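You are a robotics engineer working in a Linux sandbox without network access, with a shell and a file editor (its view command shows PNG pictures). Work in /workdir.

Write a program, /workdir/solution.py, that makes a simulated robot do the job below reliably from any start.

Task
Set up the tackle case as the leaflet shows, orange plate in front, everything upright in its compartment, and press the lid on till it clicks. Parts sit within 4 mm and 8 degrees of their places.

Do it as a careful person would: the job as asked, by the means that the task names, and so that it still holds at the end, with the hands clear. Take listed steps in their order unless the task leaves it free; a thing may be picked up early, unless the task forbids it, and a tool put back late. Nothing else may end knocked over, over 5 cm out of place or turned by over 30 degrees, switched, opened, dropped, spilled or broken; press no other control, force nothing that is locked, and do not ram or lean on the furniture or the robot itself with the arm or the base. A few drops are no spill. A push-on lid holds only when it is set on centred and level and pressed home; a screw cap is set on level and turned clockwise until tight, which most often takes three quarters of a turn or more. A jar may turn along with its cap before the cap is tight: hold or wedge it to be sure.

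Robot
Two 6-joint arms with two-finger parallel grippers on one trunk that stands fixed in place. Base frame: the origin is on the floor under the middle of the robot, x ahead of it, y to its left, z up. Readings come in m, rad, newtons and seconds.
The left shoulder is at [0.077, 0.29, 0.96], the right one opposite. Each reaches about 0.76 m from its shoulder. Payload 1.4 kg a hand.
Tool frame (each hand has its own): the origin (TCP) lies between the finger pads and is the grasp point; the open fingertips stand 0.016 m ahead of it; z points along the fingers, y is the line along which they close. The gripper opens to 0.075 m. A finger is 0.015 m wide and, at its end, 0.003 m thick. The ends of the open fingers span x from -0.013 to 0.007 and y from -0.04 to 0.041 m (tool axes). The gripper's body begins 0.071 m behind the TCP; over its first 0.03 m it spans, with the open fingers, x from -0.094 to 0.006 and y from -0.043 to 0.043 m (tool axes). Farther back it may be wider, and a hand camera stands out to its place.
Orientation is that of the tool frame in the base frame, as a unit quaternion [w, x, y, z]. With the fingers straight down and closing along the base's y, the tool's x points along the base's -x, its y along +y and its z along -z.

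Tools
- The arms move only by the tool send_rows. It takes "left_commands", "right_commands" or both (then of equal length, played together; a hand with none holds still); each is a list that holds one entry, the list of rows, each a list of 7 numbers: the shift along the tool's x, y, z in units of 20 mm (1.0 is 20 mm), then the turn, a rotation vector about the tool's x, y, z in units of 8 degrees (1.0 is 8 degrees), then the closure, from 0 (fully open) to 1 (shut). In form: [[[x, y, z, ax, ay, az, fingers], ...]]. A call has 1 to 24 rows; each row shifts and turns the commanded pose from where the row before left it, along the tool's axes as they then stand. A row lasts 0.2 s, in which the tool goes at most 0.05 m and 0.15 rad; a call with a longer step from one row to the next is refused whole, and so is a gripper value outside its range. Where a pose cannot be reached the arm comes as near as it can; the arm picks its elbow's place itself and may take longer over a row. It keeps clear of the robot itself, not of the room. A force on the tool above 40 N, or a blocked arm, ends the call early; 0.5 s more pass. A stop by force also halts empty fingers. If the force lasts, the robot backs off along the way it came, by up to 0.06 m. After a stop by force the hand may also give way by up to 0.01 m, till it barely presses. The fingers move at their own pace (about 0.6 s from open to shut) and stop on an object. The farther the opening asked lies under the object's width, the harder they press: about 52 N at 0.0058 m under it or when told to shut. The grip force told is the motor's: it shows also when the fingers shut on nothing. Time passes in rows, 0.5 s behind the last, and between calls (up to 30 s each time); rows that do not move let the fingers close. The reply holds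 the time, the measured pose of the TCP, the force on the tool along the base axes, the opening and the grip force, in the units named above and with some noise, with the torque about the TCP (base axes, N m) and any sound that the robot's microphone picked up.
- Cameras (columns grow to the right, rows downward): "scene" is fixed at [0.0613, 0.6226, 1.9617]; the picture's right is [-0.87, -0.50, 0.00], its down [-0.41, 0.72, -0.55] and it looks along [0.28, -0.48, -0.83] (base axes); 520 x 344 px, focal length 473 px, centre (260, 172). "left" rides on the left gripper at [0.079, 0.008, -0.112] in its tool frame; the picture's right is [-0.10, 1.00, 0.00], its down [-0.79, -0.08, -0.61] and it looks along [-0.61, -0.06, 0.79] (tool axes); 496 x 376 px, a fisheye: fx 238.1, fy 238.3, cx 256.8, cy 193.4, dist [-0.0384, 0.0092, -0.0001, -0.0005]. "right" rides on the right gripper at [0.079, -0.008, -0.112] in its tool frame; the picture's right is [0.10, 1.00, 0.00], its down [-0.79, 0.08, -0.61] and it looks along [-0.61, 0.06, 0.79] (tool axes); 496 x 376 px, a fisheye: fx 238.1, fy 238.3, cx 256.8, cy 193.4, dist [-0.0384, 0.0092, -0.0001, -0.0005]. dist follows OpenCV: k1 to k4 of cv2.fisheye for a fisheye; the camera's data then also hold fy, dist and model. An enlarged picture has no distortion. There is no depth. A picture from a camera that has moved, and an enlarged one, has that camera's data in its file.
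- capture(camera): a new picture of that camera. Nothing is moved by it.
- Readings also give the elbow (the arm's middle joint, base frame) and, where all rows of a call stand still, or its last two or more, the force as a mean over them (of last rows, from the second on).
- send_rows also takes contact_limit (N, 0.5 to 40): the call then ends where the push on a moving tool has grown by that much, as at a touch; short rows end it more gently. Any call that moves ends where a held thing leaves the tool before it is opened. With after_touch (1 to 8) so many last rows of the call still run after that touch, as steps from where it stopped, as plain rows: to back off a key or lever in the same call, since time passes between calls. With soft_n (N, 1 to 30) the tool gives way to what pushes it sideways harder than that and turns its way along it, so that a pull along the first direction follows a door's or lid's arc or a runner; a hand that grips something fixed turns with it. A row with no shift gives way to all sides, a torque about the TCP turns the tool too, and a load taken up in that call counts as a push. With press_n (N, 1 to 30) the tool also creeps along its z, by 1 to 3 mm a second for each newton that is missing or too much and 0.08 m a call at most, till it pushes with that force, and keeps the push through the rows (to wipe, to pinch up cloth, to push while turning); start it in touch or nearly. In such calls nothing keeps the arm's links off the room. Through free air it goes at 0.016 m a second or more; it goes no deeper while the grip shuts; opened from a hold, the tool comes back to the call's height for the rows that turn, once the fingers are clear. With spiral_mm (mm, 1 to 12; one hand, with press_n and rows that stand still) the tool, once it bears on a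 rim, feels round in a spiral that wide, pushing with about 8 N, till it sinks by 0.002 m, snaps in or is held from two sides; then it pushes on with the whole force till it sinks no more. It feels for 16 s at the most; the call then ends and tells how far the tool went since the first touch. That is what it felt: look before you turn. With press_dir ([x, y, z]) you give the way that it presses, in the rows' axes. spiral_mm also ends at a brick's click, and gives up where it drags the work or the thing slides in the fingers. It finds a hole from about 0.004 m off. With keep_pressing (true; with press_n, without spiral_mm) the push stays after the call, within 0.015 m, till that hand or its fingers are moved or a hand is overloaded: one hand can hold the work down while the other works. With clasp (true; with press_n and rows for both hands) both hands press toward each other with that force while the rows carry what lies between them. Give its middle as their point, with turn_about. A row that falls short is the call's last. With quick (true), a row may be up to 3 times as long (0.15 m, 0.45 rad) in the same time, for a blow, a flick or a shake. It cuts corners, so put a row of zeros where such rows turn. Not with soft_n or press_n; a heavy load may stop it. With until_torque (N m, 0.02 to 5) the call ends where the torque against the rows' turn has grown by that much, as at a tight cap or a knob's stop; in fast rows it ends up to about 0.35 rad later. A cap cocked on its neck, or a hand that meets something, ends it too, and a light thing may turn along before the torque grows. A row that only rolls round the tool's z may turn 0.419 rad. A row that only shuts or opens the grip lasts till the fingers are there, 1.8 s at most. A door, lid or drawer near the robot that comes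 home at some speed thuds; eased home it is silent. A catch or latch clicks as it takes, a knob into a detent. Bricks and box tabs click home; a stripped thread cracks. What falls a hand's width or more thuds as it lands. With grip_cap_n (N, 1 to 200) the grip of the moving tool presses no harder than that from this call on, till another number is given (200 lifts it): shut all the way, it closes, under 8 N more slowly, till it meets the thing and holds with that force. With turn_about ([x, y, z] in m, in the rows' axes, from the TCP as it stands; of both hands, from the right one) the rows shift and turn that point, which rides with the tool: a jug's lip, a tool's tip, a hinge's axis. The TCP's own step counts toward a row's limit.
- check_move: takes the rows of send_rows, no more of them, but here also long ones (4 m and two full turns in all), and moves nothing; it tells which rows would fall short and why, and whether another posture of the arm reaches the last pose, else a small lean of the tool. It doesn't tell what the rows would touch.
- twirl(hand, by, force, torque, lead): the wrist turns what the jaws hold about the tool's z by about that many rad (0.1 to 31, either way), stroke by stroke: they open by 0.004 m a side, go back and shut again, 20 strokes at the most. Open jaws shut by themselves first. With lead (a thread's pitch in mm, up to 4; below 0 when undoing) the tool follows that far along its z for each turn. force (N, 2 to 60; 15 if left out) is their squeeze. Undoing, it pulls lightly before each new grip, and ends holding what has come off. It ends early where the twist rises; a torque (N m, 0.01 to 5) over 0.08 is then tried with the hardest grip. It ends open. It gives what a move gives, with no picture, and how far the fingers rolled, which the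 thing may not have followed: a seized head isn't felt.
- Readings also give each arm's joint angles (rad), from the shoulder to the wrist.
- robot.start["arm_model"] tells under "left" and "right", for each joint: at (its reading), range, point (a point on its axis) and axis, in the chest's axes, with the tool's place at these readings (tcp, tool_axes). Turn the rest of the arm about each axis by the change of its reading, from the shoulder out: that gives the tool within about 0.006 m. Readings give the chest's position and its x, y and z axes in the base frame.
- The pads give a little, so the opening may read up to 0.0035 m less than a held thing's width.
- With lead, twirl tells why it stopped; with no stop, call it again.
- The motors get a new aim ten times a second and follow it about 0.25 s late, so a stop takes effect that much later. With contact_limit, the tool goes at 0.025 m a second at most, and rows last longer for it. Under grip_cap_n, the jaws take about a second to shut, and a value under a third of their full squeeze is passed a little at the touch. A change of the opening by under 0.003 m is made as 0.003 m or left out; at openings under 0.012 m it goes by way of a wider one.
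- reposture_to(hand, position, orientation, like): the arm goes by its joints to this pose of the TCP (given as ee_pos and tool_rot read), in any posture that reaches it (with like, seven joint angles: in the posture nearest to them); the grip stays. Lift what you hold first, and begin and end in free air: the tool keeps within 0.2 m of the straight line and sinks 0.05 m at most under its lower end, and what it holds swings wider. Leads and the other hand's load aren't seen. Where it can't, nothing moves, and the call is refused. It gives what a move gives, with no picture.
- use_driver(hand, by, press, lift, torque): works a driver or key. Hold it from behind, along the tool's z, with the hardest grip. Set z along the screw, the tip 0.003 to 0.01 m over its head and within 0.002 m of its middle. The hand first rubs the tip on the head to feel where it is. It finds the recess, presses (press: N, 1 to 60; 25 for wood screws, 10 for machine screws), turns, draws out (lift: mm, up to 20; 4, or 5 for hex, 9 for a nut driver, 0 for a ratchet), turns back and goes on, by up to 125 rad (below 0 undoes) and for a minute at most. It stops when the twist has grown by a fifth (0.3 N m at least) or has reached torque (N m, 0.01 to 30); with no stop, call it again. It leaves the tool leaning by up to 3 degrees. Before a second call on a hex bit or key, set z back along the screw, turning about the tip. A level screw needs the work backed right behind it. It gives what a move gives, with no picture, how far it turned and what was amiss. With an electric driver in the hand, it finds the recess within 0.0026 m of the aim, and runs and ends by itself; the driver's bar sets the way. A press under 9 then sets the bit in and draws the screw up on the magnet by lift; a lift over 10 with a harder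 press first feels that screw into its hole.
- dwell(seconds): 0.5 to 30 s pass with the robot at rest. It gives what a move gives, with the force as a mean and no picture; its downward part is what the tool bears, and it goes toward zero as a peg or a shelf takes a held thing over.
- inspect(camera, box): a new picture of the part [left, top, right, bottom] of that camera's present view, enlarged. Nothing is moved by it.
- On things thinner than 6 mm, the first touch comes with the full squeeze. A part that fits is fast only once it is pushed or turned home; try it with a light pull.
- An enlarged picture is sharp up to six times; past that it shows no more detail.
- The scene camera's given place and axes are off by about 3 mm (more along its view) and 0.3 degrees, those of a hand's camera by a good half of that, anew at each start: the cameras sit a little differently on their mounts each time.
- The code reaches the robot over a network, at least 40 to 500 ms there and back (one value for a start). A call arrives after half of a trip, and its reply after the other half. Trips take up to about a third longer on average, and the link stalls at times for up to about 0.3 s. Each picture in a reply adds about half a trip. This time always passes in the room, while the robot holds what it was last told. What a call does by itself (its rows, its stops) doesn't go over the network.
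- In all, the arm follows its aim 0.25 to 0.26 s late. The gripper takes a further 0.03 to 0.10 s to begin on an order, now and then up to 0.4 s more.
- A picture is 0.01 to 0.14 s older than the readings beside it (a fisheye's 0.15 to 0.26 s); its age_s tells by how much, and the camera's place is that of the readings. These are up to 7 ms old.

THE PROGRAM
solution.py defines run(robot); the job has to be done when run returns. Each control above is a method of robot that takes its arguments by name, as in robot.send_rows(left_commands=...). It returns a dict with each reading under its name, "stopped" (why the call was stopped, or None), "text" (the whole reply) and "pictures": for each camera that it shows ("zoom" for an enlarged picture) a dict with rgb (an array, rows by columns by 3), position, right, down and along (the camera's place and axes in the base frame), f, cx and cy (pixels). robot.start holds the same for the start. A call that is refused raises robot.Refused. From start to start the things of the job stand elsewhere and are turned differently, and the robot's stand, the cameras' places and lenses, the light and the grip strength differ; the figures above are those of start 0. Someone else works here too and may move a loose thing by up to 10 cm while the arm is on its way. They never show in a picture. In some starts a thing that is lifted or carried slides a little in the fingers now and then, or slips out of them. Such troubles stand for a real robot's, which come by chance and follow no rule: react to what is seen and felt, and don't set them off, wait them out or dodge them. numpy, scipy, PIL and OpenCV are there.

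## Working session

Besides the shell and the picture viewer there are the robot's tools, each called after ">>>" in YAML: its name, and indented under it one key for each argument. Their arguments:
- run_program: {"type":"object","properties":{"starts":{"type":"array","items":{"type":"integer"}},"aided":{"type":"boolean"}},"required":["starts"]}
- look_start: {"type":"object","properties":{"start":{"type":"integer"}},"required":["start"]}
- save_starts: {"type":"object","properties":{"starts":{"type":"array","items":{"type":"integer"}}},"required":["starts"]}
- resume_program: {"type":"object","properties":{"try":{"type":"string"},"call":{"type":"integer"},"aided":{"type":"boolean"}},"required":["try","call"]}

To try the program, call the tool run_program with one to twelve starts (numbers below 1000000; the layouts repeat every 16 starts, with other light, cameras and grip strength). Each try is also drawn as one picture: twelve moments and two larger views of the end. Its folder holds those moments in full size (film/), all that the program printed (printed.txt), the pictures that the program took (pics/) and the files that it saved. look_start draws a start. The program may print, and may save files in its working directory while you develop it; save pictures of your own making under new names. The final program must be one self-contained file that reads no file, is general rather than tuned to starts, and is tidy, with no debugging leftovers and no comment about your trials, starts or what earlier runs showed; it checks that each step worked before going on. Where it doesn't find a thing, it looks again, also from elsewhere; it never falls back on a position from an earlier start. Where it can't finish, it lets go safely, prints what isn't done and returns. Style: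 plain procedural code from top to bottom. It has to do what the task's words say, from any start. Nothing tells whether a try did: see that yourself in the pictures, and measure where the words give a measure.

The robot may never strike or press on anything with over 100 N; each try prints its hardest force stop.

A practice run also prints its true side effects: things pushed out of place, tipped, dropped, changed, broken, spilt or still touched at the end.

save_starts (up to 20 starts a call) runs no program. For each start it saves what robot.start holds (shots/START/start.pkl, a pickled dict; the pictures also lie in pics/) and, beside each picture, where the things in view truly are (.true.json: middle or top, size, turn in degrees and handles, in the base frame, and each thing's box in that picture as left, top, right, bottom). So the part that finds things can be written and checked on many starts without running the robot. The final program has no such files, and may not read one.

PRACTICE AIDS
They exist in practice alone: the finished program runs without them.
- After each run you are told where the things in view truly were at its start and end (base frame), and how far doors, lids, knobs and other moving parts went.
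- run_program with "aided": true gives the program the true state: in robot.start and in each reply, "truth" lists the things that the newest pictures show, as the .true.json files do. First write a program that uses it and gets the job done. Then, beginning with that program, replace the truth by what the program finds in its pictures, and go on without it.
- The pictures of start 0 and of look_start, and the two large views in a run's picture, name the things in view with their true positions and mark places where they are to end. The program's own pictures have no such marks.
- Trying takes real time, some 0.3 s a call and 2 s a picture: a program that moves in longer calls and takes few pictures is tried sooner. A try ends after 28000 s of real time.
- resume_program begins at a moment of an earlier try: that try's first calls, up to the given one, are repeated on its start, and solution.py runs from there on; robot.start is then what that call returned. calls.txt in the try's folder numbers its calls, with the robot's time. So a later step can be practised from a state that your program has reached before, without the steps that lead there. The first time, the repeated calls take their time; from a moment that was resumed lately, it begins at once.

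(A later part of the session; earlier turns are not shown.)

```bash
cd /workdir; wc -l src/*.py; cat dev/mk.sh
```

```text
  363 src/a_base.py
  320 src/b_cam.py
  268 src/c_things.py
  356 src/d_plan.py
  605 src/e_work.py
 1912 total
#!/bin/sh
cd /workdir; cat src/[a-z]_*.py dev/hooks.py "$@" > solution.py; python3 -c "import ast;ast.parse(open('solution.py').read())"
```

```bash
cd /workdir; cat src/a_base.py
```

```text
"""Sets up the tackle case as the leaflet shows and presses its lid on.

Lengths are in metres. The world frame is the robot's base frame, raised so that the table top is z = 0.
The case frame has x towards the back row (the orange plate is at -x) and y to the left.
"""
from itertools import islice
from types import SimpleNamespace

import cv2
import numpy as np
from scipy import ndimage
from scipy.spatial.transform import Rotation

DEG = np.pi / 180
inv = np.linalg.inv
norm = np.linalg.norm


class Unfinished(Exception):
    """A step could not be done."""


class Slipped(Exception):
    """What a hand held has left its fingers."""


# ---------------------------------------------------------------- poses

def about(axis, angle):
    """Rotation matrices about a coordinate axis."""
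    angle = np.asarray(angle, float)
    R = np.zeros(angle.shape + (3, 3))
    i, j = (axis + 1) % 3, (axis + 2) % 3
    R[..., axis, axis] = 1
    R[..., i, i] = R[..., j, j] = np.cos(angle)
    R[..., j, i], R[..., i, j] = np.sin(angle), -np.sin(angle)
    return R


def pose(point, R=np.eye(3)):
    point = np.asarray(point, float)
    T = np.zeros(np.broadcast_shapes(point.shape[:-1], R.shape[:-2]) + (4, 4))
    T[..., :3, :3], T[..., :3, 3], T[..., 3, 3] = R, point, 1
    return T


def flat(x, y, yaw=0.0, z=0.0):
    """Pose of something that stands level."""
    return pose(np.stack(np.broadcast_arrays(x, y, z), -1), about(2, yaw))


def nudge(step):
    """Pose from a shift and a rotation vector."""
    step = np.array(step, float)
    return pose(step[..., :3], Rotation.from_rotvec(step[..., 3:]).as_matrix())


def offset(T):
    """Shift and rotation vector of a pose."""
    return np.concatenate([T[..., :3, 3], Rotation.from_matrix(T[..., :3, :3]).as_rotvec()], -1)


def gap(A, B):
    """Shift and turn from B to A, in world axes."""
    turn = Rotation.from_matrix(A[..., :3, :3] @ B[:3, :3].T).as_rotvec()
    return np.concatenate([A[..., :3, 3] - B[:3, 3], turn], -1)


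def apply(T, points):
    return points @ np.swapaxes(T[..., :3, :3], -1, -2) + T[..., None, :3, 3]


def raised(T, height):
    return pose([0, 0, height]) @ T


def heading(T):
    return np.arctan2(T[..., 1, 0], T[..., 0, 0])


def wrap(angle, period=2 * np.pi):
    return (angle + period / 2) % period - period / 2


def attitude(yaw, lean, tip=0.0):
    """Tool axes: the fingers point down, lean towards yaw and close across it."""
    return about(2, yaw) @ about(0, tip) @ about(1, np.pi - np.asarray(lean))


def grid(*axes):
    return np.stack(np.meshgrid(*axes, indexing="ij"), -1).reshape(-1, len(axes))


# ---------------------------------------------------------------- arms

JOINTS = [0, 1, 3, 4, 5, 6]
JOINT_ZERO = np.array([0, 0, 0, 0, np.pi / 2, 0])
JOINT_LOW = np.array([-1.6, -1.0, 0.34, -1.41, -1.35, -1.93])
JOINT_HIGH = np.array([1.6, 1.9, 2.8, 1.41, 1.35, 1.93])
FRICTION_LAG = np.array([0.0042, 0.014, 0.0075, 0.006, 0.0065, 0.006])
BIAS_LIMIT = np.array([0.009, 0.025, 0.025, 0.017, 0.009, 0.009])
FULL_OPENING = 0.075
TABLE_GUESS = 0.74
BACKLASH = np.array([0.0027, 0.0002, 0.0009, 0.001, 0.0003, 0.0011])
TYPICAL_SAG = np.array([0.025, 0.019, 0.031])

# Why an arm is not where it is read: joint offsets, sag, the stand of its base, the seat of its camera, and
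# a rest that wanders with the posture. One Kalman filter holds these for both arms, and the case's x, y, yaw.
OFFSETS, SAG, STAND, MOUNT, WANDER = slice(0, 6), slice(6, 9), slice(9, 15), slice(15, 21), slice(21, 27)
ERROR_SPREAD = 0.001 * np.array([9, 11, 9, 45, 22, 40, 8, 8, 8, 14, 3, 1, 3, 9, 0.1,
                                 1.1, 1.1, 2.8, 2.2, 2.2, 2.2, 0.6, 0.6, 0.6, 1.2, 1.2, 1.2])
CASE_STATE = slice(54, 57)


def read_pose(reply, hand):
    turn = Rotation.from_quat(np.roll(reply[hand + "_tool_rot"], -1))
    return pose(reply[hand + "_ee_pos"], turn.as_matrix())


def camera_pose(picture):
    axes = np.stack([picture["right"], picture["down"], picture["along"]], 1)
    return pose(picture["position"], Rotation.from_matrix(axes).as_matrix())


def make_arm(start, hand):
    """Link lengths and camera mount of one arm, from the robot's own description."""
    model = start["arm_model"][hand]
    side = 1 if hand == "left" else -1
    sign = np.array([-side, 1, 1, 1, -side, -side])
    point = np.array(model["point"])[JOINTS]
    at = (np.array(model["at"])[JOINTS] - JOINT_ZERO) * sign
    axis = np.array(model["axis"][5])
    wrist = point[4] + axis * ((point[5] - point[4]) @ axis)
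    bones = np.diff([point[1], point[2], point[3], wrist], axis=0)
    links = norm(bones, axis=1)
    mount = inv(read_pose(start, hand)) @ camera_pose(start["pictures"][hand])
    return SimpleNamespace(
        hand=hand, side=side, sign=sign, links=links, mount=mount,
        base=np.r_[point[0, :2], point[1, 2]] + start["chest position"], jut=norm(point[1, :2] - point[0, :2]),
        crook=at[2] - np.arccos(bones[0] @ bones[1] / links[0] / links[1]),
        tcp=np.array(model["tool_axes"]) @ (model["tcp"] - wrist), lens=start["pictures"][hand],
        errors=np.arange(27) + 27 * (side < 0), q=at, aim=at, bias=np.zeros(6),
        link=at, way=np.zeros(6), closure=0.0, width=FULL_OPENING, in_step=False, held=None, cast=0, post=None)


def link_angles(arm, q):
    return np.cumsum(q[..., 1:4], -1) - [0, arm.crook, 0]


def forward(arm, q):
    """Tool pose at joint angles q."""
    angles = link_angles(arm, q)
    out, up = arm.jut + np.sin(angles) @ arm.links, np.cos(angles) @ arm.links
    R = about(2, q[..., 0]) @ about(1, angles[..., 2]) @ about(0, q[..., 4]) @ about(2, q[..., 5])
    wrist = arm.base + np.stack([out * np.cos(q[..., 0]), out * np.sin(q[..., 0]), up], -1)
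    return pose(wrist + R @ arm.tcp, R)


def inverse(arm, T):
    """Joint angles for tool poses T; beyond reach, the elbow is straight."""
    wrist = T[..., :3, 3] - T[..., :3, :3] @ arm.tcp - arm.base
    azimuth = np.arctan2(wrist[..., 1], wrist[..., 0])
    M = about(2, -azimuth) @ T[..., :3, :3]
    pitch = np.arctan2(M[..., 0, 2], M[..., 2, 2]) % (2 * np.pi)
    upper, fore, last = arm.links
    out = np.hypot(wrist[..., 0], wrist[..., 1]) - arm.jut - last * np.sin(pitch)
    up = wrist[..., 2] - last * np.cos(pitch)
    bend = np.arccos(np.clip((out ** 2 + up ** 2 - upper ** 2 - fore ** 2) / (2 * upper * fore), -1, 1))
    shoulder = np.arctan2(out, up) - np.arctan2(fore * np.sin(bend), upper + fore * np.cos(bend))
    elbow = bend + arm.crook
    return np.stack([azimuth, shoulder, elbow, pitch - shoulder - elbow,
                     -np.arcsin(np.clip(M[..., 1, 2], -1, 1)), np.arctan2(M[..., 1, 0], M[..., 1, 1])], -1)


def joint_error(arm, q, way, errors):
    """True minus read joint angles, after moving that way."""
    levers = np.sin(link_angles(arm, q)) * (arm.links + [0, 0, 0.056]) @ np.tri(3)
    return errors[..., OFFSETS] + ((TYPICAL_SAG + errors[..., SAG]) * levers) @ np.eye(6)[1:4] - BACKLASH * way


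def stand(arm, errors):
    return pose(arm.base) @ nudge(errors[..., STAND]) @ pose(-arm.base)


def tool_pose(w, arm, state=None):
    """Where the tool truly is."""
    errors = (w.state if state is None else state)[..., arm.errors]
    return stand(arm, errors) @ forward(arm, arm.q + joint_error(arm, arm.q, arm.way, errors)) @ nudge(errors[..., WANDER])


def eye_pose(w, arm, state=None):
    """Where the hand's camera truly is."""
    errors = (w.state if state is None else state)[..., arm.errors]
    return tool_pose(w, arm, state) @ arm.mount @ nudge(errors[..., MOUNT])


def joints_for(w, arm, T, way=0):
    """Joint readings at which the tool truly is at T."""
    errors = w.state[arm.errors]
    q = inverse(arm, inv(stand(arm, errors)) @ T @ inv(nudge(errors[WANDER])))
    return q - joint_error(arm, q - errors[OFFSETS], way, errors)


def case_pose(w, state=None):
    return flat(*np.moveaxis((w.state if state is None else state)[..., CASE_STATE], -1, 0))


def loosen_case(w, shift, turn):
    """Admits that the case may have moved by about that much."""
    w.spread[CASE_STATE, CASE_STATE] += np.diag([shift, shift, turn]) ** 2


def correct(w, misses, noise):
    """Kalman update that brings misses(state) towards zero; misses takes a stack of states."""
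    state = w.state
    for _ in range(3):
        miss, H = slopes(misses, state)
        gain = w.spread @ H.T @ inv(H @ w.spread @ H.T + noise)
        state = w.state - gain @ (miss + H @ (w.state - state))
    keep = np.eye(len(state)) - gain @ H
    w.state, w.spread = state, keep @ w.spread @ keep.T + gain @ noise @ gain.T


def slopes(function, x):
    values = function(np.vstack([x, x + 1e-6 * np.eye(len(x))]))
    return values[0], (values[1:] - values[0]).T / 1e-6


def note_posture(w, arm, q, tool):
    """Takes joint readings, refined by the finer reading of the tool's pose."""
    miss, J = slopes(lambda q: gap(forward(arm, q), tool) * np.repeat([1, 0.25], 3), q)
    q = q - np.linalg.solve(J.T @ J + 0.0003 * np.eye(6), J.T @ miss)
    keep, wander = np.exp(-norm(q - arm.q) / 1.5), arm.errors[WANDER]
    w.state[wander] *= keep
    w.spread[wander] *= keep
    w.spread[:, wander] *= keep
    w.spread[wander, wander] += (1 - keep ** 2) * ERROR_SPREAD[WANDER] ** 2
    arm.q, arm.link = q, np.clip(arm.link, q - BACKLASH, q + BACKLASH)
    arm.way = (q - arm.link) / BACKLASH


def take_readings(w, reply):
    for arm in w.arms:
        q = (np.array(reply[arm.hand + "_joint angles"])[JOINTS] - JOINT_ZERO) * arm.sign
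        note_posture(w, arm, q, read_pose(reply, arm.hand))
        arm.width = reply[arm.hand + "_gripper_width"]


def begin(robot):
    arms = [make_arm(robot.start, hand) for hand in ("left", "right")]
    w = SimpleNamespace(robot=robot, arms=arms, random=np.random.default_rng(0), things=[], rack=[], tried=[], places=leaflet(),
                        restless=0, heard="", edge=0.24, state=np.zeros(57), spread=np.diag(np.r_[ERROR_SPREAD, ERROR_SPREAD, 0.1, 0.1, 1]) ** 2)
    heights = [arm.errors[STAND][2] for arm in arms]
    w.state[heights] = -TABLE_GUESS
    w.spread[np.ix_(heights, heights)] += 0.003 ** 2
    take_readings(w, robot.start)
    return w


# ---------------------------------------------------------------- motion

def send(w, arm, aims, rest=1, **options):
    """Commands the arm through joint aims, then rests some rows. Tells whether it ran to the end."""
    rows, T = [], forward(arm, arm.aim)
    for aim in np.clip(aims, JOINT_LOW, JOINT_HIGH):
        step = gap(forward(arm, aim), T)
        stride = np.clip(0.25 * (min(aim[2], arm.aim[2]) - arm.crook), 0.04, 0.125)
        count = int(max(norm(step[:3]) / 0.042, norm(step[3:]) / 0.125, abs(aim[2] - arm.aim[2]) / stride)) + 1
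        for U in forward(arm, np.linspace(arm.aim, aim, count + 1)[1:]):
            rows.append([*(offset(inv(T) @ U) / np.repeat([0.02, 8 * DEG], 3)), arm.closure])
            T = U
        arm.aim = aim
    rows += [[0] * 6 + [arm.closure]] * rest
    for part in np.array_split(np.array(rows, float), (len(rows) + 23) // 24):
        reply = w.robot.send_rows(**{arm.hand + "_commands": [part.tolist()]}, **options)
        take_readings(w, reply)
        w.heard += reply.get("heard") or ""
        stopped = reply["stopped"] or "out of reach" in reply["text"]
        if stopped:
            for each in w.arms:
                each.aim, each.in_step = each.q, False
        if arm.held and arm.width < arm.held.sort.thinnest:
            raise Slipped
        if stopped:
            return False
    return True


def drive(w, arm, path, free, **options):
    """Runs the joints through a path, aiming past their friction. A move in free air teaches the aims' bias."""
    aims, last, way = [], arm.q, np.zeros(6)
    for q in path:
        moves = np.abs(q - last) > 0.0005
        arm.link = np.where(moves & (way * (q - last) < 0), np.clip(arm.link, last - BACKLASH, last + BACKLASH), arm.link)
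        way, last = np.where(moves, np.sign(q - last), way), np.where(moves, q, last)
        aims.append(q + arm.bias + way * FRICTION_LAG)
    done = send(w, arm, aims, **options)
    if done and free:
        arm.bias = np.clip(arm.bias + 0.22 * np.abs(way) * np.clip(path[-1] - arm.q, -0.02, 0.02), -BIAS_LIMIT, BIAS_LIMIT)
    return done


def glide(w, arm, *targets, pace=0.03, free=True, **options):
    """Moves the tool in straight lines through true poses. A load that is level at both ends stays level."""
    path, start = [], arm.q
    for T in targets:
        goal = joints_for(w, arm, T, arm.way)
        goal = np.clip(joints_for(w, arm, T, np.where(np.abs(goal - start) > 0.001, np.sign(goal - start), arm.way)),
                       JOINT_LOW, JOINT_HIGH)
        A, B = forward(arm, start), forward(arm, goal)
        length = max(norm(B[:3, 3] - A[:3, 3]), 0.3 * np.abs(goal - start).max())
        share = np.sin(np.linspace(0, np.pi / 2, int(1.4 * length / pace) + 3)[1:])[:, None]
        poses = forward(arm, start + share * (goal - start))
        poses[:, :3, 3] = A[:3, 3] + share * (B - A)[:3, 3]
        if arm.held:
            first, up = (A @ arm.held.pose)[:3, 2], (poses @ arm.held.pose)[:, :3, 2]
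            levelling = Rotation.from_rotvec(np.cross(up, first + share * (up[-1] - first)))
            poses[:, :3, :3] = levelling.as_matrix() @ poses[:, :3, :3]
        path += list(inverse(arm, poses))
        start = goal
    return drive(w, arm, path, free, **options)


def inch(w, arm, T, slack=0.0004, pace=0.006, free=True, **options):
    """A short move to a true pose. A joint that would gain less than slack stays at rest, held by its friction."""
    need = joints_for(w, arm, T, arm.way) - arm.q
    J = slopes(lambda q: gap(forward(arm, q), forward(arm, arm.q)) * np.repeat([1, 0.06], 3), arm.q)[1]
    chosen = grid(*[[0, 1]] * 6)
    steps = np.linalg.pinv(J * chosen[:, None]) @ J @ need * chosen
    step = steps[np.argmin((((steps - need) @ J.T) ** 2).sum(1) + slack ** 2 * chosen.sum(1))]
    play = BACKLASH * (np.sign(step) - arm.way) * (step != 0)
    share = np.linspace(0, 1, int(norm(J[:3] @ step) / pace) + 2)[1:, None]
    return drive(w, arm, arm.q + play + share * step, free, **options)


def get_in_step(w, arm):
    """Rows are relative, so after a stop the command is pinned to a known pose again. Needs free air."""
    if not arm.in_step:
        arm.aim = np.clip(arm.q, JOINT_LOW + 0.05, JOINT_HIGH - 0.05)
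        T = forward(arm, arm.aim)
        like = np.insert(arm.aim * arm.sign + JOINT_ZERO, 2, 0)
        turn = np.roll(Rotation.from_matrix(T[:3, :3]).as_quat(), 1)
        take_readings(w, w.robot.reposture_to(hand=arm.hand, position=T[:3, 3].tolist(),
                                              orientation=turn.tolist(), like=like.tolist()))
        arm.in_step = True


def set_opening(w, arm, width):
    """Moves the fingers to that opening, with the joints left at rest, and waits until they are there."""
    arm.closure = float(np.clip(1 - width / FULL_OPENING, 0, 1))
    for _ in range(4):
        send(w, arm, [arm.q + arm.bias if arm.in_step else arm.aim])
        if abs(arm.width - width) < 0.002:
            break


def squeeze(w, arm, force):
    """Shuts the fingers with that force and returns the opening."""
    arm.closure = 1.0
    send(w, arm, [arm.aim], rest=3, grip_cap_n=force)
    return arm.width
```

```bash
cd /workdir; cat src/b_cam.py
```

```text
# ---------------------------------------------------------------- shapes

def block(x, y, z):
    return grid(x, y, z).astype(float)


def turned(*profile):
    """Points of a round body, from (radius, height) pairs."""
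    return np.array([[r * np.cos(a), r * np.sin(a), z] for r, z in profile for a in np.arange(0, 360, 15) * DEG])


def mirrored(heights, *profile):
    """Points of a prism that is symmetric about x, from (x, half width) pairs."""
    return np.array([[x, side * y, z] for x, y in profile for side in (-1, 1) for z in heights])


def footprint(half, z=0.001):
    """Points spread over a level box."""
    return grid(*[np.linspace(-h, h, int(2 * h / 0.012) + 2) for h in half], [z])


def hand_parts(width):
    """The hand as convex point sets in the tool frame: two lower fingers, two upper ones, body, camera."""
    lower = [(0.006, 0.016, 0.003), (-0.005, 0.016, 0.003), (0.007, -0.024, 0.010), (-0.045, -0.024, 0.010)]
    upper = lower[2:] + [(-0.094, -0.05, 0.022), (-0.094, -0.071, 0.022), (0.007, -0.071, 0.022)]
    parts = [np.array([[x, side * (width / 2 + y), z] for x, z, thick in profile for y in (0, thick)])
             for profile in (lower, upper) for side in (-1, 1)]
    camera = [(0.101, -0.123), (0.088, -0.106), (0.084, -0.136), (0.0, -0.11), (0.0, -0.15)]
    return parts + [block([-0.094, 0.007], [-0.045, 0.045], [-0.17, -0.068]),
                    np.array([[x, y, z] for x, z in camera for y in (-0.02, 0.02)])]


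RIM, WALL, ROW, SLOT_PITCH = 0.042, 0.003, 0.061, 0.0685
CASE_HALF = np.array([0.093, 0.14])


def rim_points():
    """Points along the top of the case's walls, the walls' directions there, and each point's wall."""
    long_walls = grid(ROW * np.arange(-1.5, 2), np.linspace(-0.132, 0.132, 45))
    across = grid(ROW * np.arange(-1, 2), np.linspace(-0.024, 0.024, 11)).sum(1)
    ends = grid([WALL / 2 - CASE_HALF[1], CASE_HALF[1] - WALL / 2], across)[:, ::-1]
    wall = np.repeat(np.arange(6), [45] * 4 + [33] * 2)
    return np.c_[np.vstack([long_walls, ends]), RIM - 0.0008 - 0.001 * np.isin(wall, (1, 2))], np.eye(3)[(wall < 4) * 1], wall


# ---------------------------------------------------------------- pictures

WOOD = np.array([5.13, 4.92, 4.57])


def pixels(lens, points):
    """Pixels of points in the camera's frame."""
    sideways, depth = points[..., :2], points[..., 2:]
    if lens.get("model") != "fisheye":
        return [lens["cx"], lens["cy"]] + lens["f"] * sideways / np.maximum(depth, 1e-3)
    radius = norm(sideways, axis=-1, keepdims=True) + 1e-12
    angle = np.minimum(np.arctan2(radius, depth), 1.6)
    angle = angle * np.polyval([*lens["dist"][::-1], 1], angle ** 2)
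    return [lens["cx"], lens["cy"]] + sideways / radius * angle * [lens["f"], lens["fy"]]


def project(view, points):
    return pixels(view.lens, apply(inv(view.pose), points))


def on_level(view, uv, height):
    """Where the rays through pixels meet a level plane."""
    lens = view.lens
    plane = (uv - [lens["cx"], lens["cy"]]) / [lens["f"], lens.get("fy", lens["f"])]
    if lens.get("model") == "fisheye":
        radius = angle = norm(plane, axis=-1, keepdims=True) + 1e-12
        for _ in range(4):
            angle = radius / np.polyval([*lens["dist"][::-1], 1], angle ** 2)
        plane = plane / radius * np.tan(np.minimum(angle, 1.5))
    rays = np.concatenate([plane, np.ones_like(plane[..., :1])], -1) @ view.pose[:3, :3].T
    return view.pose[:3, 3] + rays * (height - view.pose[2, 3]) / np.minimum(rays[..., 2:], -1e-3)


def sample(image, uv):
    uv = (uv - 0.5).astype(np.float32)
    return cv2.remap(image, uv[..., 0], uv[..., 1], cv2.INTER_LINEAR, borderMode=cv2.BORDER_REPLICATE)


def cover(view, parts, margin=0):
    """Mask of the picture that convex point sets hide."""
    mask = np.zeros(view.rgb.shape[:2], np.uint8)
    for part in parts:
        edges = np.linspace(part[:, None], part[None], 5).reshape(-1, 3) if len(part) < 20 else part
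        corners = np.clip(project(view, edges), -3000, 3000).astype(np.int32)
        cv2.fillConvexPoly(mask, cv2.convexHull(corners), 1)
    return cv2.dilate(mask, np.ones((2 * margin + 1,) * 2, np.uint8))


def snap(w, arm, target=None, radius=0.05):
    """A picture from a hand's camera; with a target point, an enlarged one of that radius around it."""
    if target is None:
        picture = w.robot.capture(camera=arm.hand)["pictures"][arm.hand]
    else:
        seen = apply(inv(eye_pose(w, arm)), target[None])[0]
        half = min(arm.lens["f"] * radius / norm(seen), 150)
        middle = np.clip(pixels(arm.lens, seen), half, np.array(arm.lens["rgb"].shape[1::-1]) - half)
        box = [int(v) for v in (*(middle - half), *(middle + half))]
        picture = w.robot.inspect(camera=arm.hand, box=box)["pictures"]["zoom"]
    note_posture(w, arm, arm.q, camera_pose(picture) @ inv(arm.mount))
    view = SimpleNamespace(arm=arm, lens=picture, rgb=picture["rgb"], pose=eye_pose(w, arm), tints={})
    view.log = np.log(cv2.GaussianBlur(view.rgb.astype(np.float32), (0, 0), 0.6) + 4) - np.float32(arm.cast)
    in_the_way = []
    for each in w.arms:
        parts = hand_parts(each.width)[:5 if each is arm else 6]
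        if each.held and target is None:
            parts += [apply(each.held.pose, shape) for _, shape in each.held.sort.parts if shape is not CLEAR_PLATE]
        parts = [apply(tool_pose(w, each), part) for part in parts]
        in_the_way += [part for part in parts if each is arm or apply(inv(view.pose), part)[:, 2].min() > 0.02]
    view.blind = cover(view, in_the_way, int(picture["f"] / 100))
    if target is None:
        v, u = np.indices(view.blind.shape)
        view.blind[np.hypot(u - picture["cx"], v - picture["cy"]) > 1.01 * picture["f"]] = 1
    view.blind[:2] = view.blind[-2:] = view.blind[:, :2] = view.blind[:, -2:] = 1
    return view


def tint(view, colour):
    """By how much each pixel passes as that colour; below zero it does not."""
    if colour not in view.tints:
        red, green, blue = np.moveaxis(view.log, 2, 0)
        a, b = red - green, blue - green
        margins = {
            "red": lambda: [a - 0.68, b + 0.5],
            "pink": lambda: [2 * (a - 0.32), 0.78 - a, 2 * (b + 0.13), 2 * (0.3 - b), red - 4.4],
            "purple": lambda: [2 * (a - 0.06), b - 0.2],
            "blue": lambda: [2 * (-0.08 - a), b - 0.2],
            "teal": lambda: [-0.25 - a, b + 0.28, 0.28 - b],
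            "green": lambda: [-0.17 - a, -0.27 - b],
            "yellow": lambda: [np.maximum(-0.62 - b, np.minimum(-0.3 - b, 3 * (0.1 - a))), 2 * (0.29 - 0.22 * b - a), a + 0.1],
            "orange": lambda: [2 * (a - 0.5), 2 * (a - 0.29 + 0.22 * b), -0.5 - b],
            "black": lambda: [4.45 - red, 2 * (0.33 - a), 2 * (a + 0.2), 2 * (0.24 - b)],
            "grey": lambda: [2 * (0.37 - np.abs(a - b)), 2 * (0.22 - np.abs(a)), red - 4.0],
            "wood": lambda: [a - 0.12, 0.34 - a, -0.22 - b, b + 0.6, red - 4.5],
        }
        view.tints[colour] = np.min(margins[colour](), 0)
    return view.tints[colour]


def balance(w, arm):
    """Finds a camera's colour cast from the wooden table under it."""
    view = snap(w, arm)
    uv = project(view, grid(np.arange(0.38, 0.75, 0.01), np.arange(-0.55, 0.55, 0.01), [0]))[:, None]
    colours = sample(view.log, uv)[sample(view.blind, uv) == 0]
    arm.cast = np.median(colours[colours[:, 0] - colours[:, 2] > 0.3], 0) - WOOD


def table_edge(views):
    """How far ahead the table begins: there the colour along its plane turns warm and bright."""
    xs, steps = np.arange(0.2, 0.44, 0.003), []
    points = grid(xs, np.arange(-0.4, 0.41, 0.02), [0]).reshape(len(xs), -1, 3)
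    for view in views:
        uv = project(view, points)
        warmth, seen = sample(view.log, uv) @ [2, 0, -1], sample(view.blind, uv) == 0
        steps.append(np.clip(warmth[3:] - warmth[:-3], -0.3, 0.3) * seen[3:] * seen[:-3])
    return xs[np.hstack(steps).sum(1).argmax() + 2]


def seat_camera(w, arm, views):
    """Finds how the camera sits on the hand, from where the open fingertips show in several pictures."""
    light = np.exp(np.median([view.log[..., 0] for view in views], 0))
    tips = np.array([[0.0052, side * (arm.width / 2 + 0.0018), 0.015] for side in (-1, 1)])
    found = []
    for u, v in pixels(arm.lens, apply(inv(arm.mount), tips)).astype(int) - 12:
        window = light[v:v + 24, u:u + 24]
        dark, bright = np.percentile(window, 5), np.median(window[:4])
        finger = np.clip(2 * (bright - window) / max(bright - dark, 1) - 0.5, 0, 1)
        labels = ndimage.label(finger > 0.1)[0]
        finger *= labels == labels[-1, finger[-1].argmax()]
        rows = finger.sum(1) + 1e-6
        tip = finger * np.clip((14 - np.cumsum(rows)) / rows + 1, 0, 1)[:, None] + 1e-9
        found.append(np.array(ndimage.center_of_mass(tip))[::-1] + [u + 0.5, v + 0.5])

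    def misses(state):
        seen = apply(inv(arm.mount @ nudge(state[:, arm.errors[MOUNT]])), tips)
        return (pixels(arm.lens, seen) - found).reshape(-1, 4)

    if np.abs(misses(w.state[None])).max() < 9:
        correct(w, misses, 0.3 ** 2 * np.eye(4))


def consensus(w, strength, reach, rates):
    """The unknowns, each of spread 1, that bring most points onto strong edges. Each point has a row of
    strengths from -reach to reach, and a row of rates at which the unknowns move it."""
    count, guesses = strength.shape[1], w.random.normal(size=(3000, 6))
    for stage in range(9):
        blurred = ndimage.gaussian_filter1d(strength, max(count / 8 * 0.62 ** stage, 0.8), axis=1)
        blurred[:, [0, -1]] = 0
        index = np.clip(np.rint((guesses @ rates.T / reach + 1) * (count - 1) / 2).astype(int), 0, count - 1)
        score = blurred[np.arange(len(rates)), index].sum(1) * np.exp(-0.01 * (guesses ** 2).sum(1))
        best = guesses[np.argsort(-score)[:40]]
        a, b, c = best[w.random.integers(0, 40, (3, 600))]
        guesses = np.vstack([best, a + 0.6 * (b - c) + w.random.normal(size=a.shape) * 0.1 * 0.6 ** stage])
    return best[0]


# ---------------------------------------------------------------- the case as a calibration target

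def rim_profiles(view, grey, T, reach):
    """Looks across each visible rim point for a bright stripe, with the case at T in the camera's frame.

    Returns the steps across (pixels), the stripe's strength there, how a nudge of the case moves each
    point across, and each point's wall.
    """
    points, along, wall = rim_points()
    uv = pixels(view.lens, apply(T, points))
    rates = np.stack([pixels(view.lens, apply(T, points + 1e-5 * e)) - uv for e in np.eye(3)], 1) / 1e-5
    normal = (rates * along[..., None]).sum(1)[:, ::-1] * [-1, 1]
    normal /= norm(normal, axis=1, keepdims=True) + 1e-9
    rates = (rates * normal[:, None]).sum(2)
    half = np.maximum(np.abs((rates[:, :2] * along[:, 1::-1]).sum(1)) * WALL / 2, 0.7)[:, None]
    steps = np.arange(-reach, reach + 0.01, 0.25 if reach < 4 else 0.5)
    rise, fall = [sample(grey, uv[:, None] + normal[:, None] * (steps + side * (half - 0.7))[..., None])
                  - sample(grey, uv[:, None] + normal[:, None] * (steps + side * (half + 0.7))[..., None])
                  for side in (-1, 1)]
    seen = (sample(view.blind, uv[:, None])[:, 0] == 0) & (apply(T, points)[:, 2] > 0.02)
    return steps, rise[seen], fall[seen], np.c_[rates, np.cross(points, rates)][seen], wall[seen]


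def fit_rim(w, view, T, spread):
    """Fits the rim of the case to a picture, from pose T in the camera's frame with that covariance.

    Returns the pose, its information matrix, and the share of each wall that agrees (nan: not in view).
    """
    grey = cv2.GaussianBlur(np.log(view.rgb[..., 1:].mean(2, dtype=np.float32) + 10), (0, 0), 0.6)
    root, J = np.linalg.cholesky(spread), rim_profiles(view, grey, T, 1)[3]
    if len(J) < 40:
        return T, np.zeros((6, 6)), np.full(6, np.nan)
    reach = int(np.clip(2.5 * np.percentile(norm(J @ root, axis=1), 80), 5, 60))
    steps, rise, fall, J, _ = rim_profiles(view, grey, T, reach)
    stripe = np.clip(rise + fall + np.minimum(rise, fall), 0, 0.3)
    prior, start, T = inv(spread), T, T @ nudge(root @ consensus(w, stripe, reach, J @ root))
    for reach in (3.5, 2.5, 2, 1.5, 1.5):
        steps, rise, fall, J, wall = rim_profiles(view, grey, T, reach)
        peak = np.clip((rise + fall).argmax(1), 1, len(steps) - 2)
        left, top, right = np.take_along_axis(rise + fall, peak[:, None] + [-1, 0, 1], 1).T
        miss = steps[peak] + np.clip((left - right) / np.minimum(left - 2 * top + right, -1e-9), -2, 2) / 8
        trust = np.clip(top / 0.15, 0, 1) ** 2 * (np.abs(steps[peak]) < reach - 0.3)
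        step = np.zeros(6)
        for _ in range(5):
            weight = 4 * trust / (1 + ((miss - J @ step) / 0.4) ** 2)
            information = J.T @ (J * weight[:, None])
            step = np.linalg.solve(information + prior, J.T @ (weight * miss) - prior @ offset(inv(start) @ T))
        T = T @ nudge(step)
    agrees = (np.abs(miss - J @ step) < 0.7) & (trust > 0.2)
    return T, information, np.array([agrees[wall == k].mean() if (wall == k).sum() > 9 else np.nan for k in range(6)])


def best_row(w, view, fit):
    """The rows look alike, so a fit from afar is tried a row to each side as well."""
    spread = np.diag(np.repeat([0.004, 0.01], 3)) ** 2
    fits = [fit] + [fit_rim(w, view, fit[0] @ pose([shift, 0, 0]), spread) for shift in (-ROW, ROW)]
    return max(fits, key=lambda fit: np.nansum(fit[2]))


def case_misses(w, arm, T):
    """How far the case lies from pose T in the camera's frame, as a function of the filter's state."""
    return lambda state: offset(inv(eye_pose(w, arm, state) @ T) @ case_pose(w, state))


def rim_holds(shares):
    """Whether a fit is borne out by enough walls to pin the case down."""
    seen = ~np.isnan(shares)
    return seen[:4].sum() > 1 and seen[4:].any() and shares[seen].min() > 0.25 and shares[seen].mean() > 0.65


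def absorb(w, view, T, information):
    """Corrects the arm's errors and the case's place from the case's pose T in the camera's frame."""
    noise = 1.5 * inv(information + np.eye(6)) + np.diag(np.repeat([0.0001, 0.0003], 3)) ** 2
    miss, H = slopes(case_misses(w, view.arm, T), w.state)
    if miss @ np.linalg.solve(H @ w.spread @ H.T + noise, miss) > 40:
        loosen_case(w, 0.01, 0.05)
    correct(w, case_misses(w, view.arm, T), noise)
    view.pose = eye_pose(w, view.arm)


def track_case(w, view):
    """Looks for the case where it is expected. Tells whether it is there."""
    T = inv(view.pose) @ case_pose(w)
    H = slopes(case_misses(w, view.arm, T), w.state)[1]
    spread = 2 * H @ w.spread @ H.T + np.diag(np.repeat([0.0015, 0.003], 3)) ** 2
    fit = fit_rim(w, view, T, spread)
    T, information, shares = best_row(w, view, fit) if spread[0, 0] > 0.01 ** 2 else fit
    if rim_holds(shares):
        absorb(w, view, T, information)
    return rim_holds(shares)


def spot_case(w, view):
    """Looks for the case anywhere in a picture: a grey oblong with the right rim. Tells whether it is there."""
    cell = 0.006
    xs, ys = np.arange(0.2, 0.95, cell), np.arange(-0.6, 0.6, cell)
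    uv = project(view, grid(xs, ys, [0.03]).reshape(len(xs), len(ys), 3))
    grey = np.where(sample(view.blind, uv) > 0, 0, np.where(sample(tint(view, "grey"), uv) > 0, 1, -1))
    span, yaws, scores = np.arange(-32, 33) * cell, w.state[CASE_STATE][2] + np.arange(-90, 90, 7.5) * DEG, []
    for yaw in yaws:
        beyond = (np.abs(grid(span, span) @ about(2, yaw)[:2, :2]) - CASE_HALF - 0.005).max(1)
        pattern = np.select([beyond < 0, beyond < 0.03], [1.0, -1.0]).reshape(65, 65)
        scores.append(cv2.filter2D(grey.astype(np.float32), -1, pattern, borderType=cv2.BORDER_CONSTANT))
    scores, fits = np.array(scores), []
    for _ in range(3):
        k, i, j = np.unravel_index(scores.argmax(), scores.shape)
        scores[:, max(i - 20, 0):i + 20, max(j - 20, 0):j + 20] = -np.inf
        for along in (0, -0.02, 0.02):
            guess = inv(view.pose) @ flat(xs[i], ys[j], yaws[k]) @ pose([along, 0, 0])
            fits.append(fit_rim(w, view, guess, np.diag([0.01, 0.012, 0.01, 0.04, 0.04, 0.07]) ** 2))
        good = [fit for fit in fits if rim_holds(fit[2]) and np.sum(fit[2] > 0.5) >= 5]
        if good:
            T, information, _ = best_row(w, view, max(good, key=lambda fit: np.nansum(fit[2])))
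            w.state[CASE_STATE] = *(view.pose @ T)[:2, 3], heading(view.pose @ T)
            loosen_case(w, 0.1, 1)
            absorb(w, view, T, information)
            return True
    return False
```

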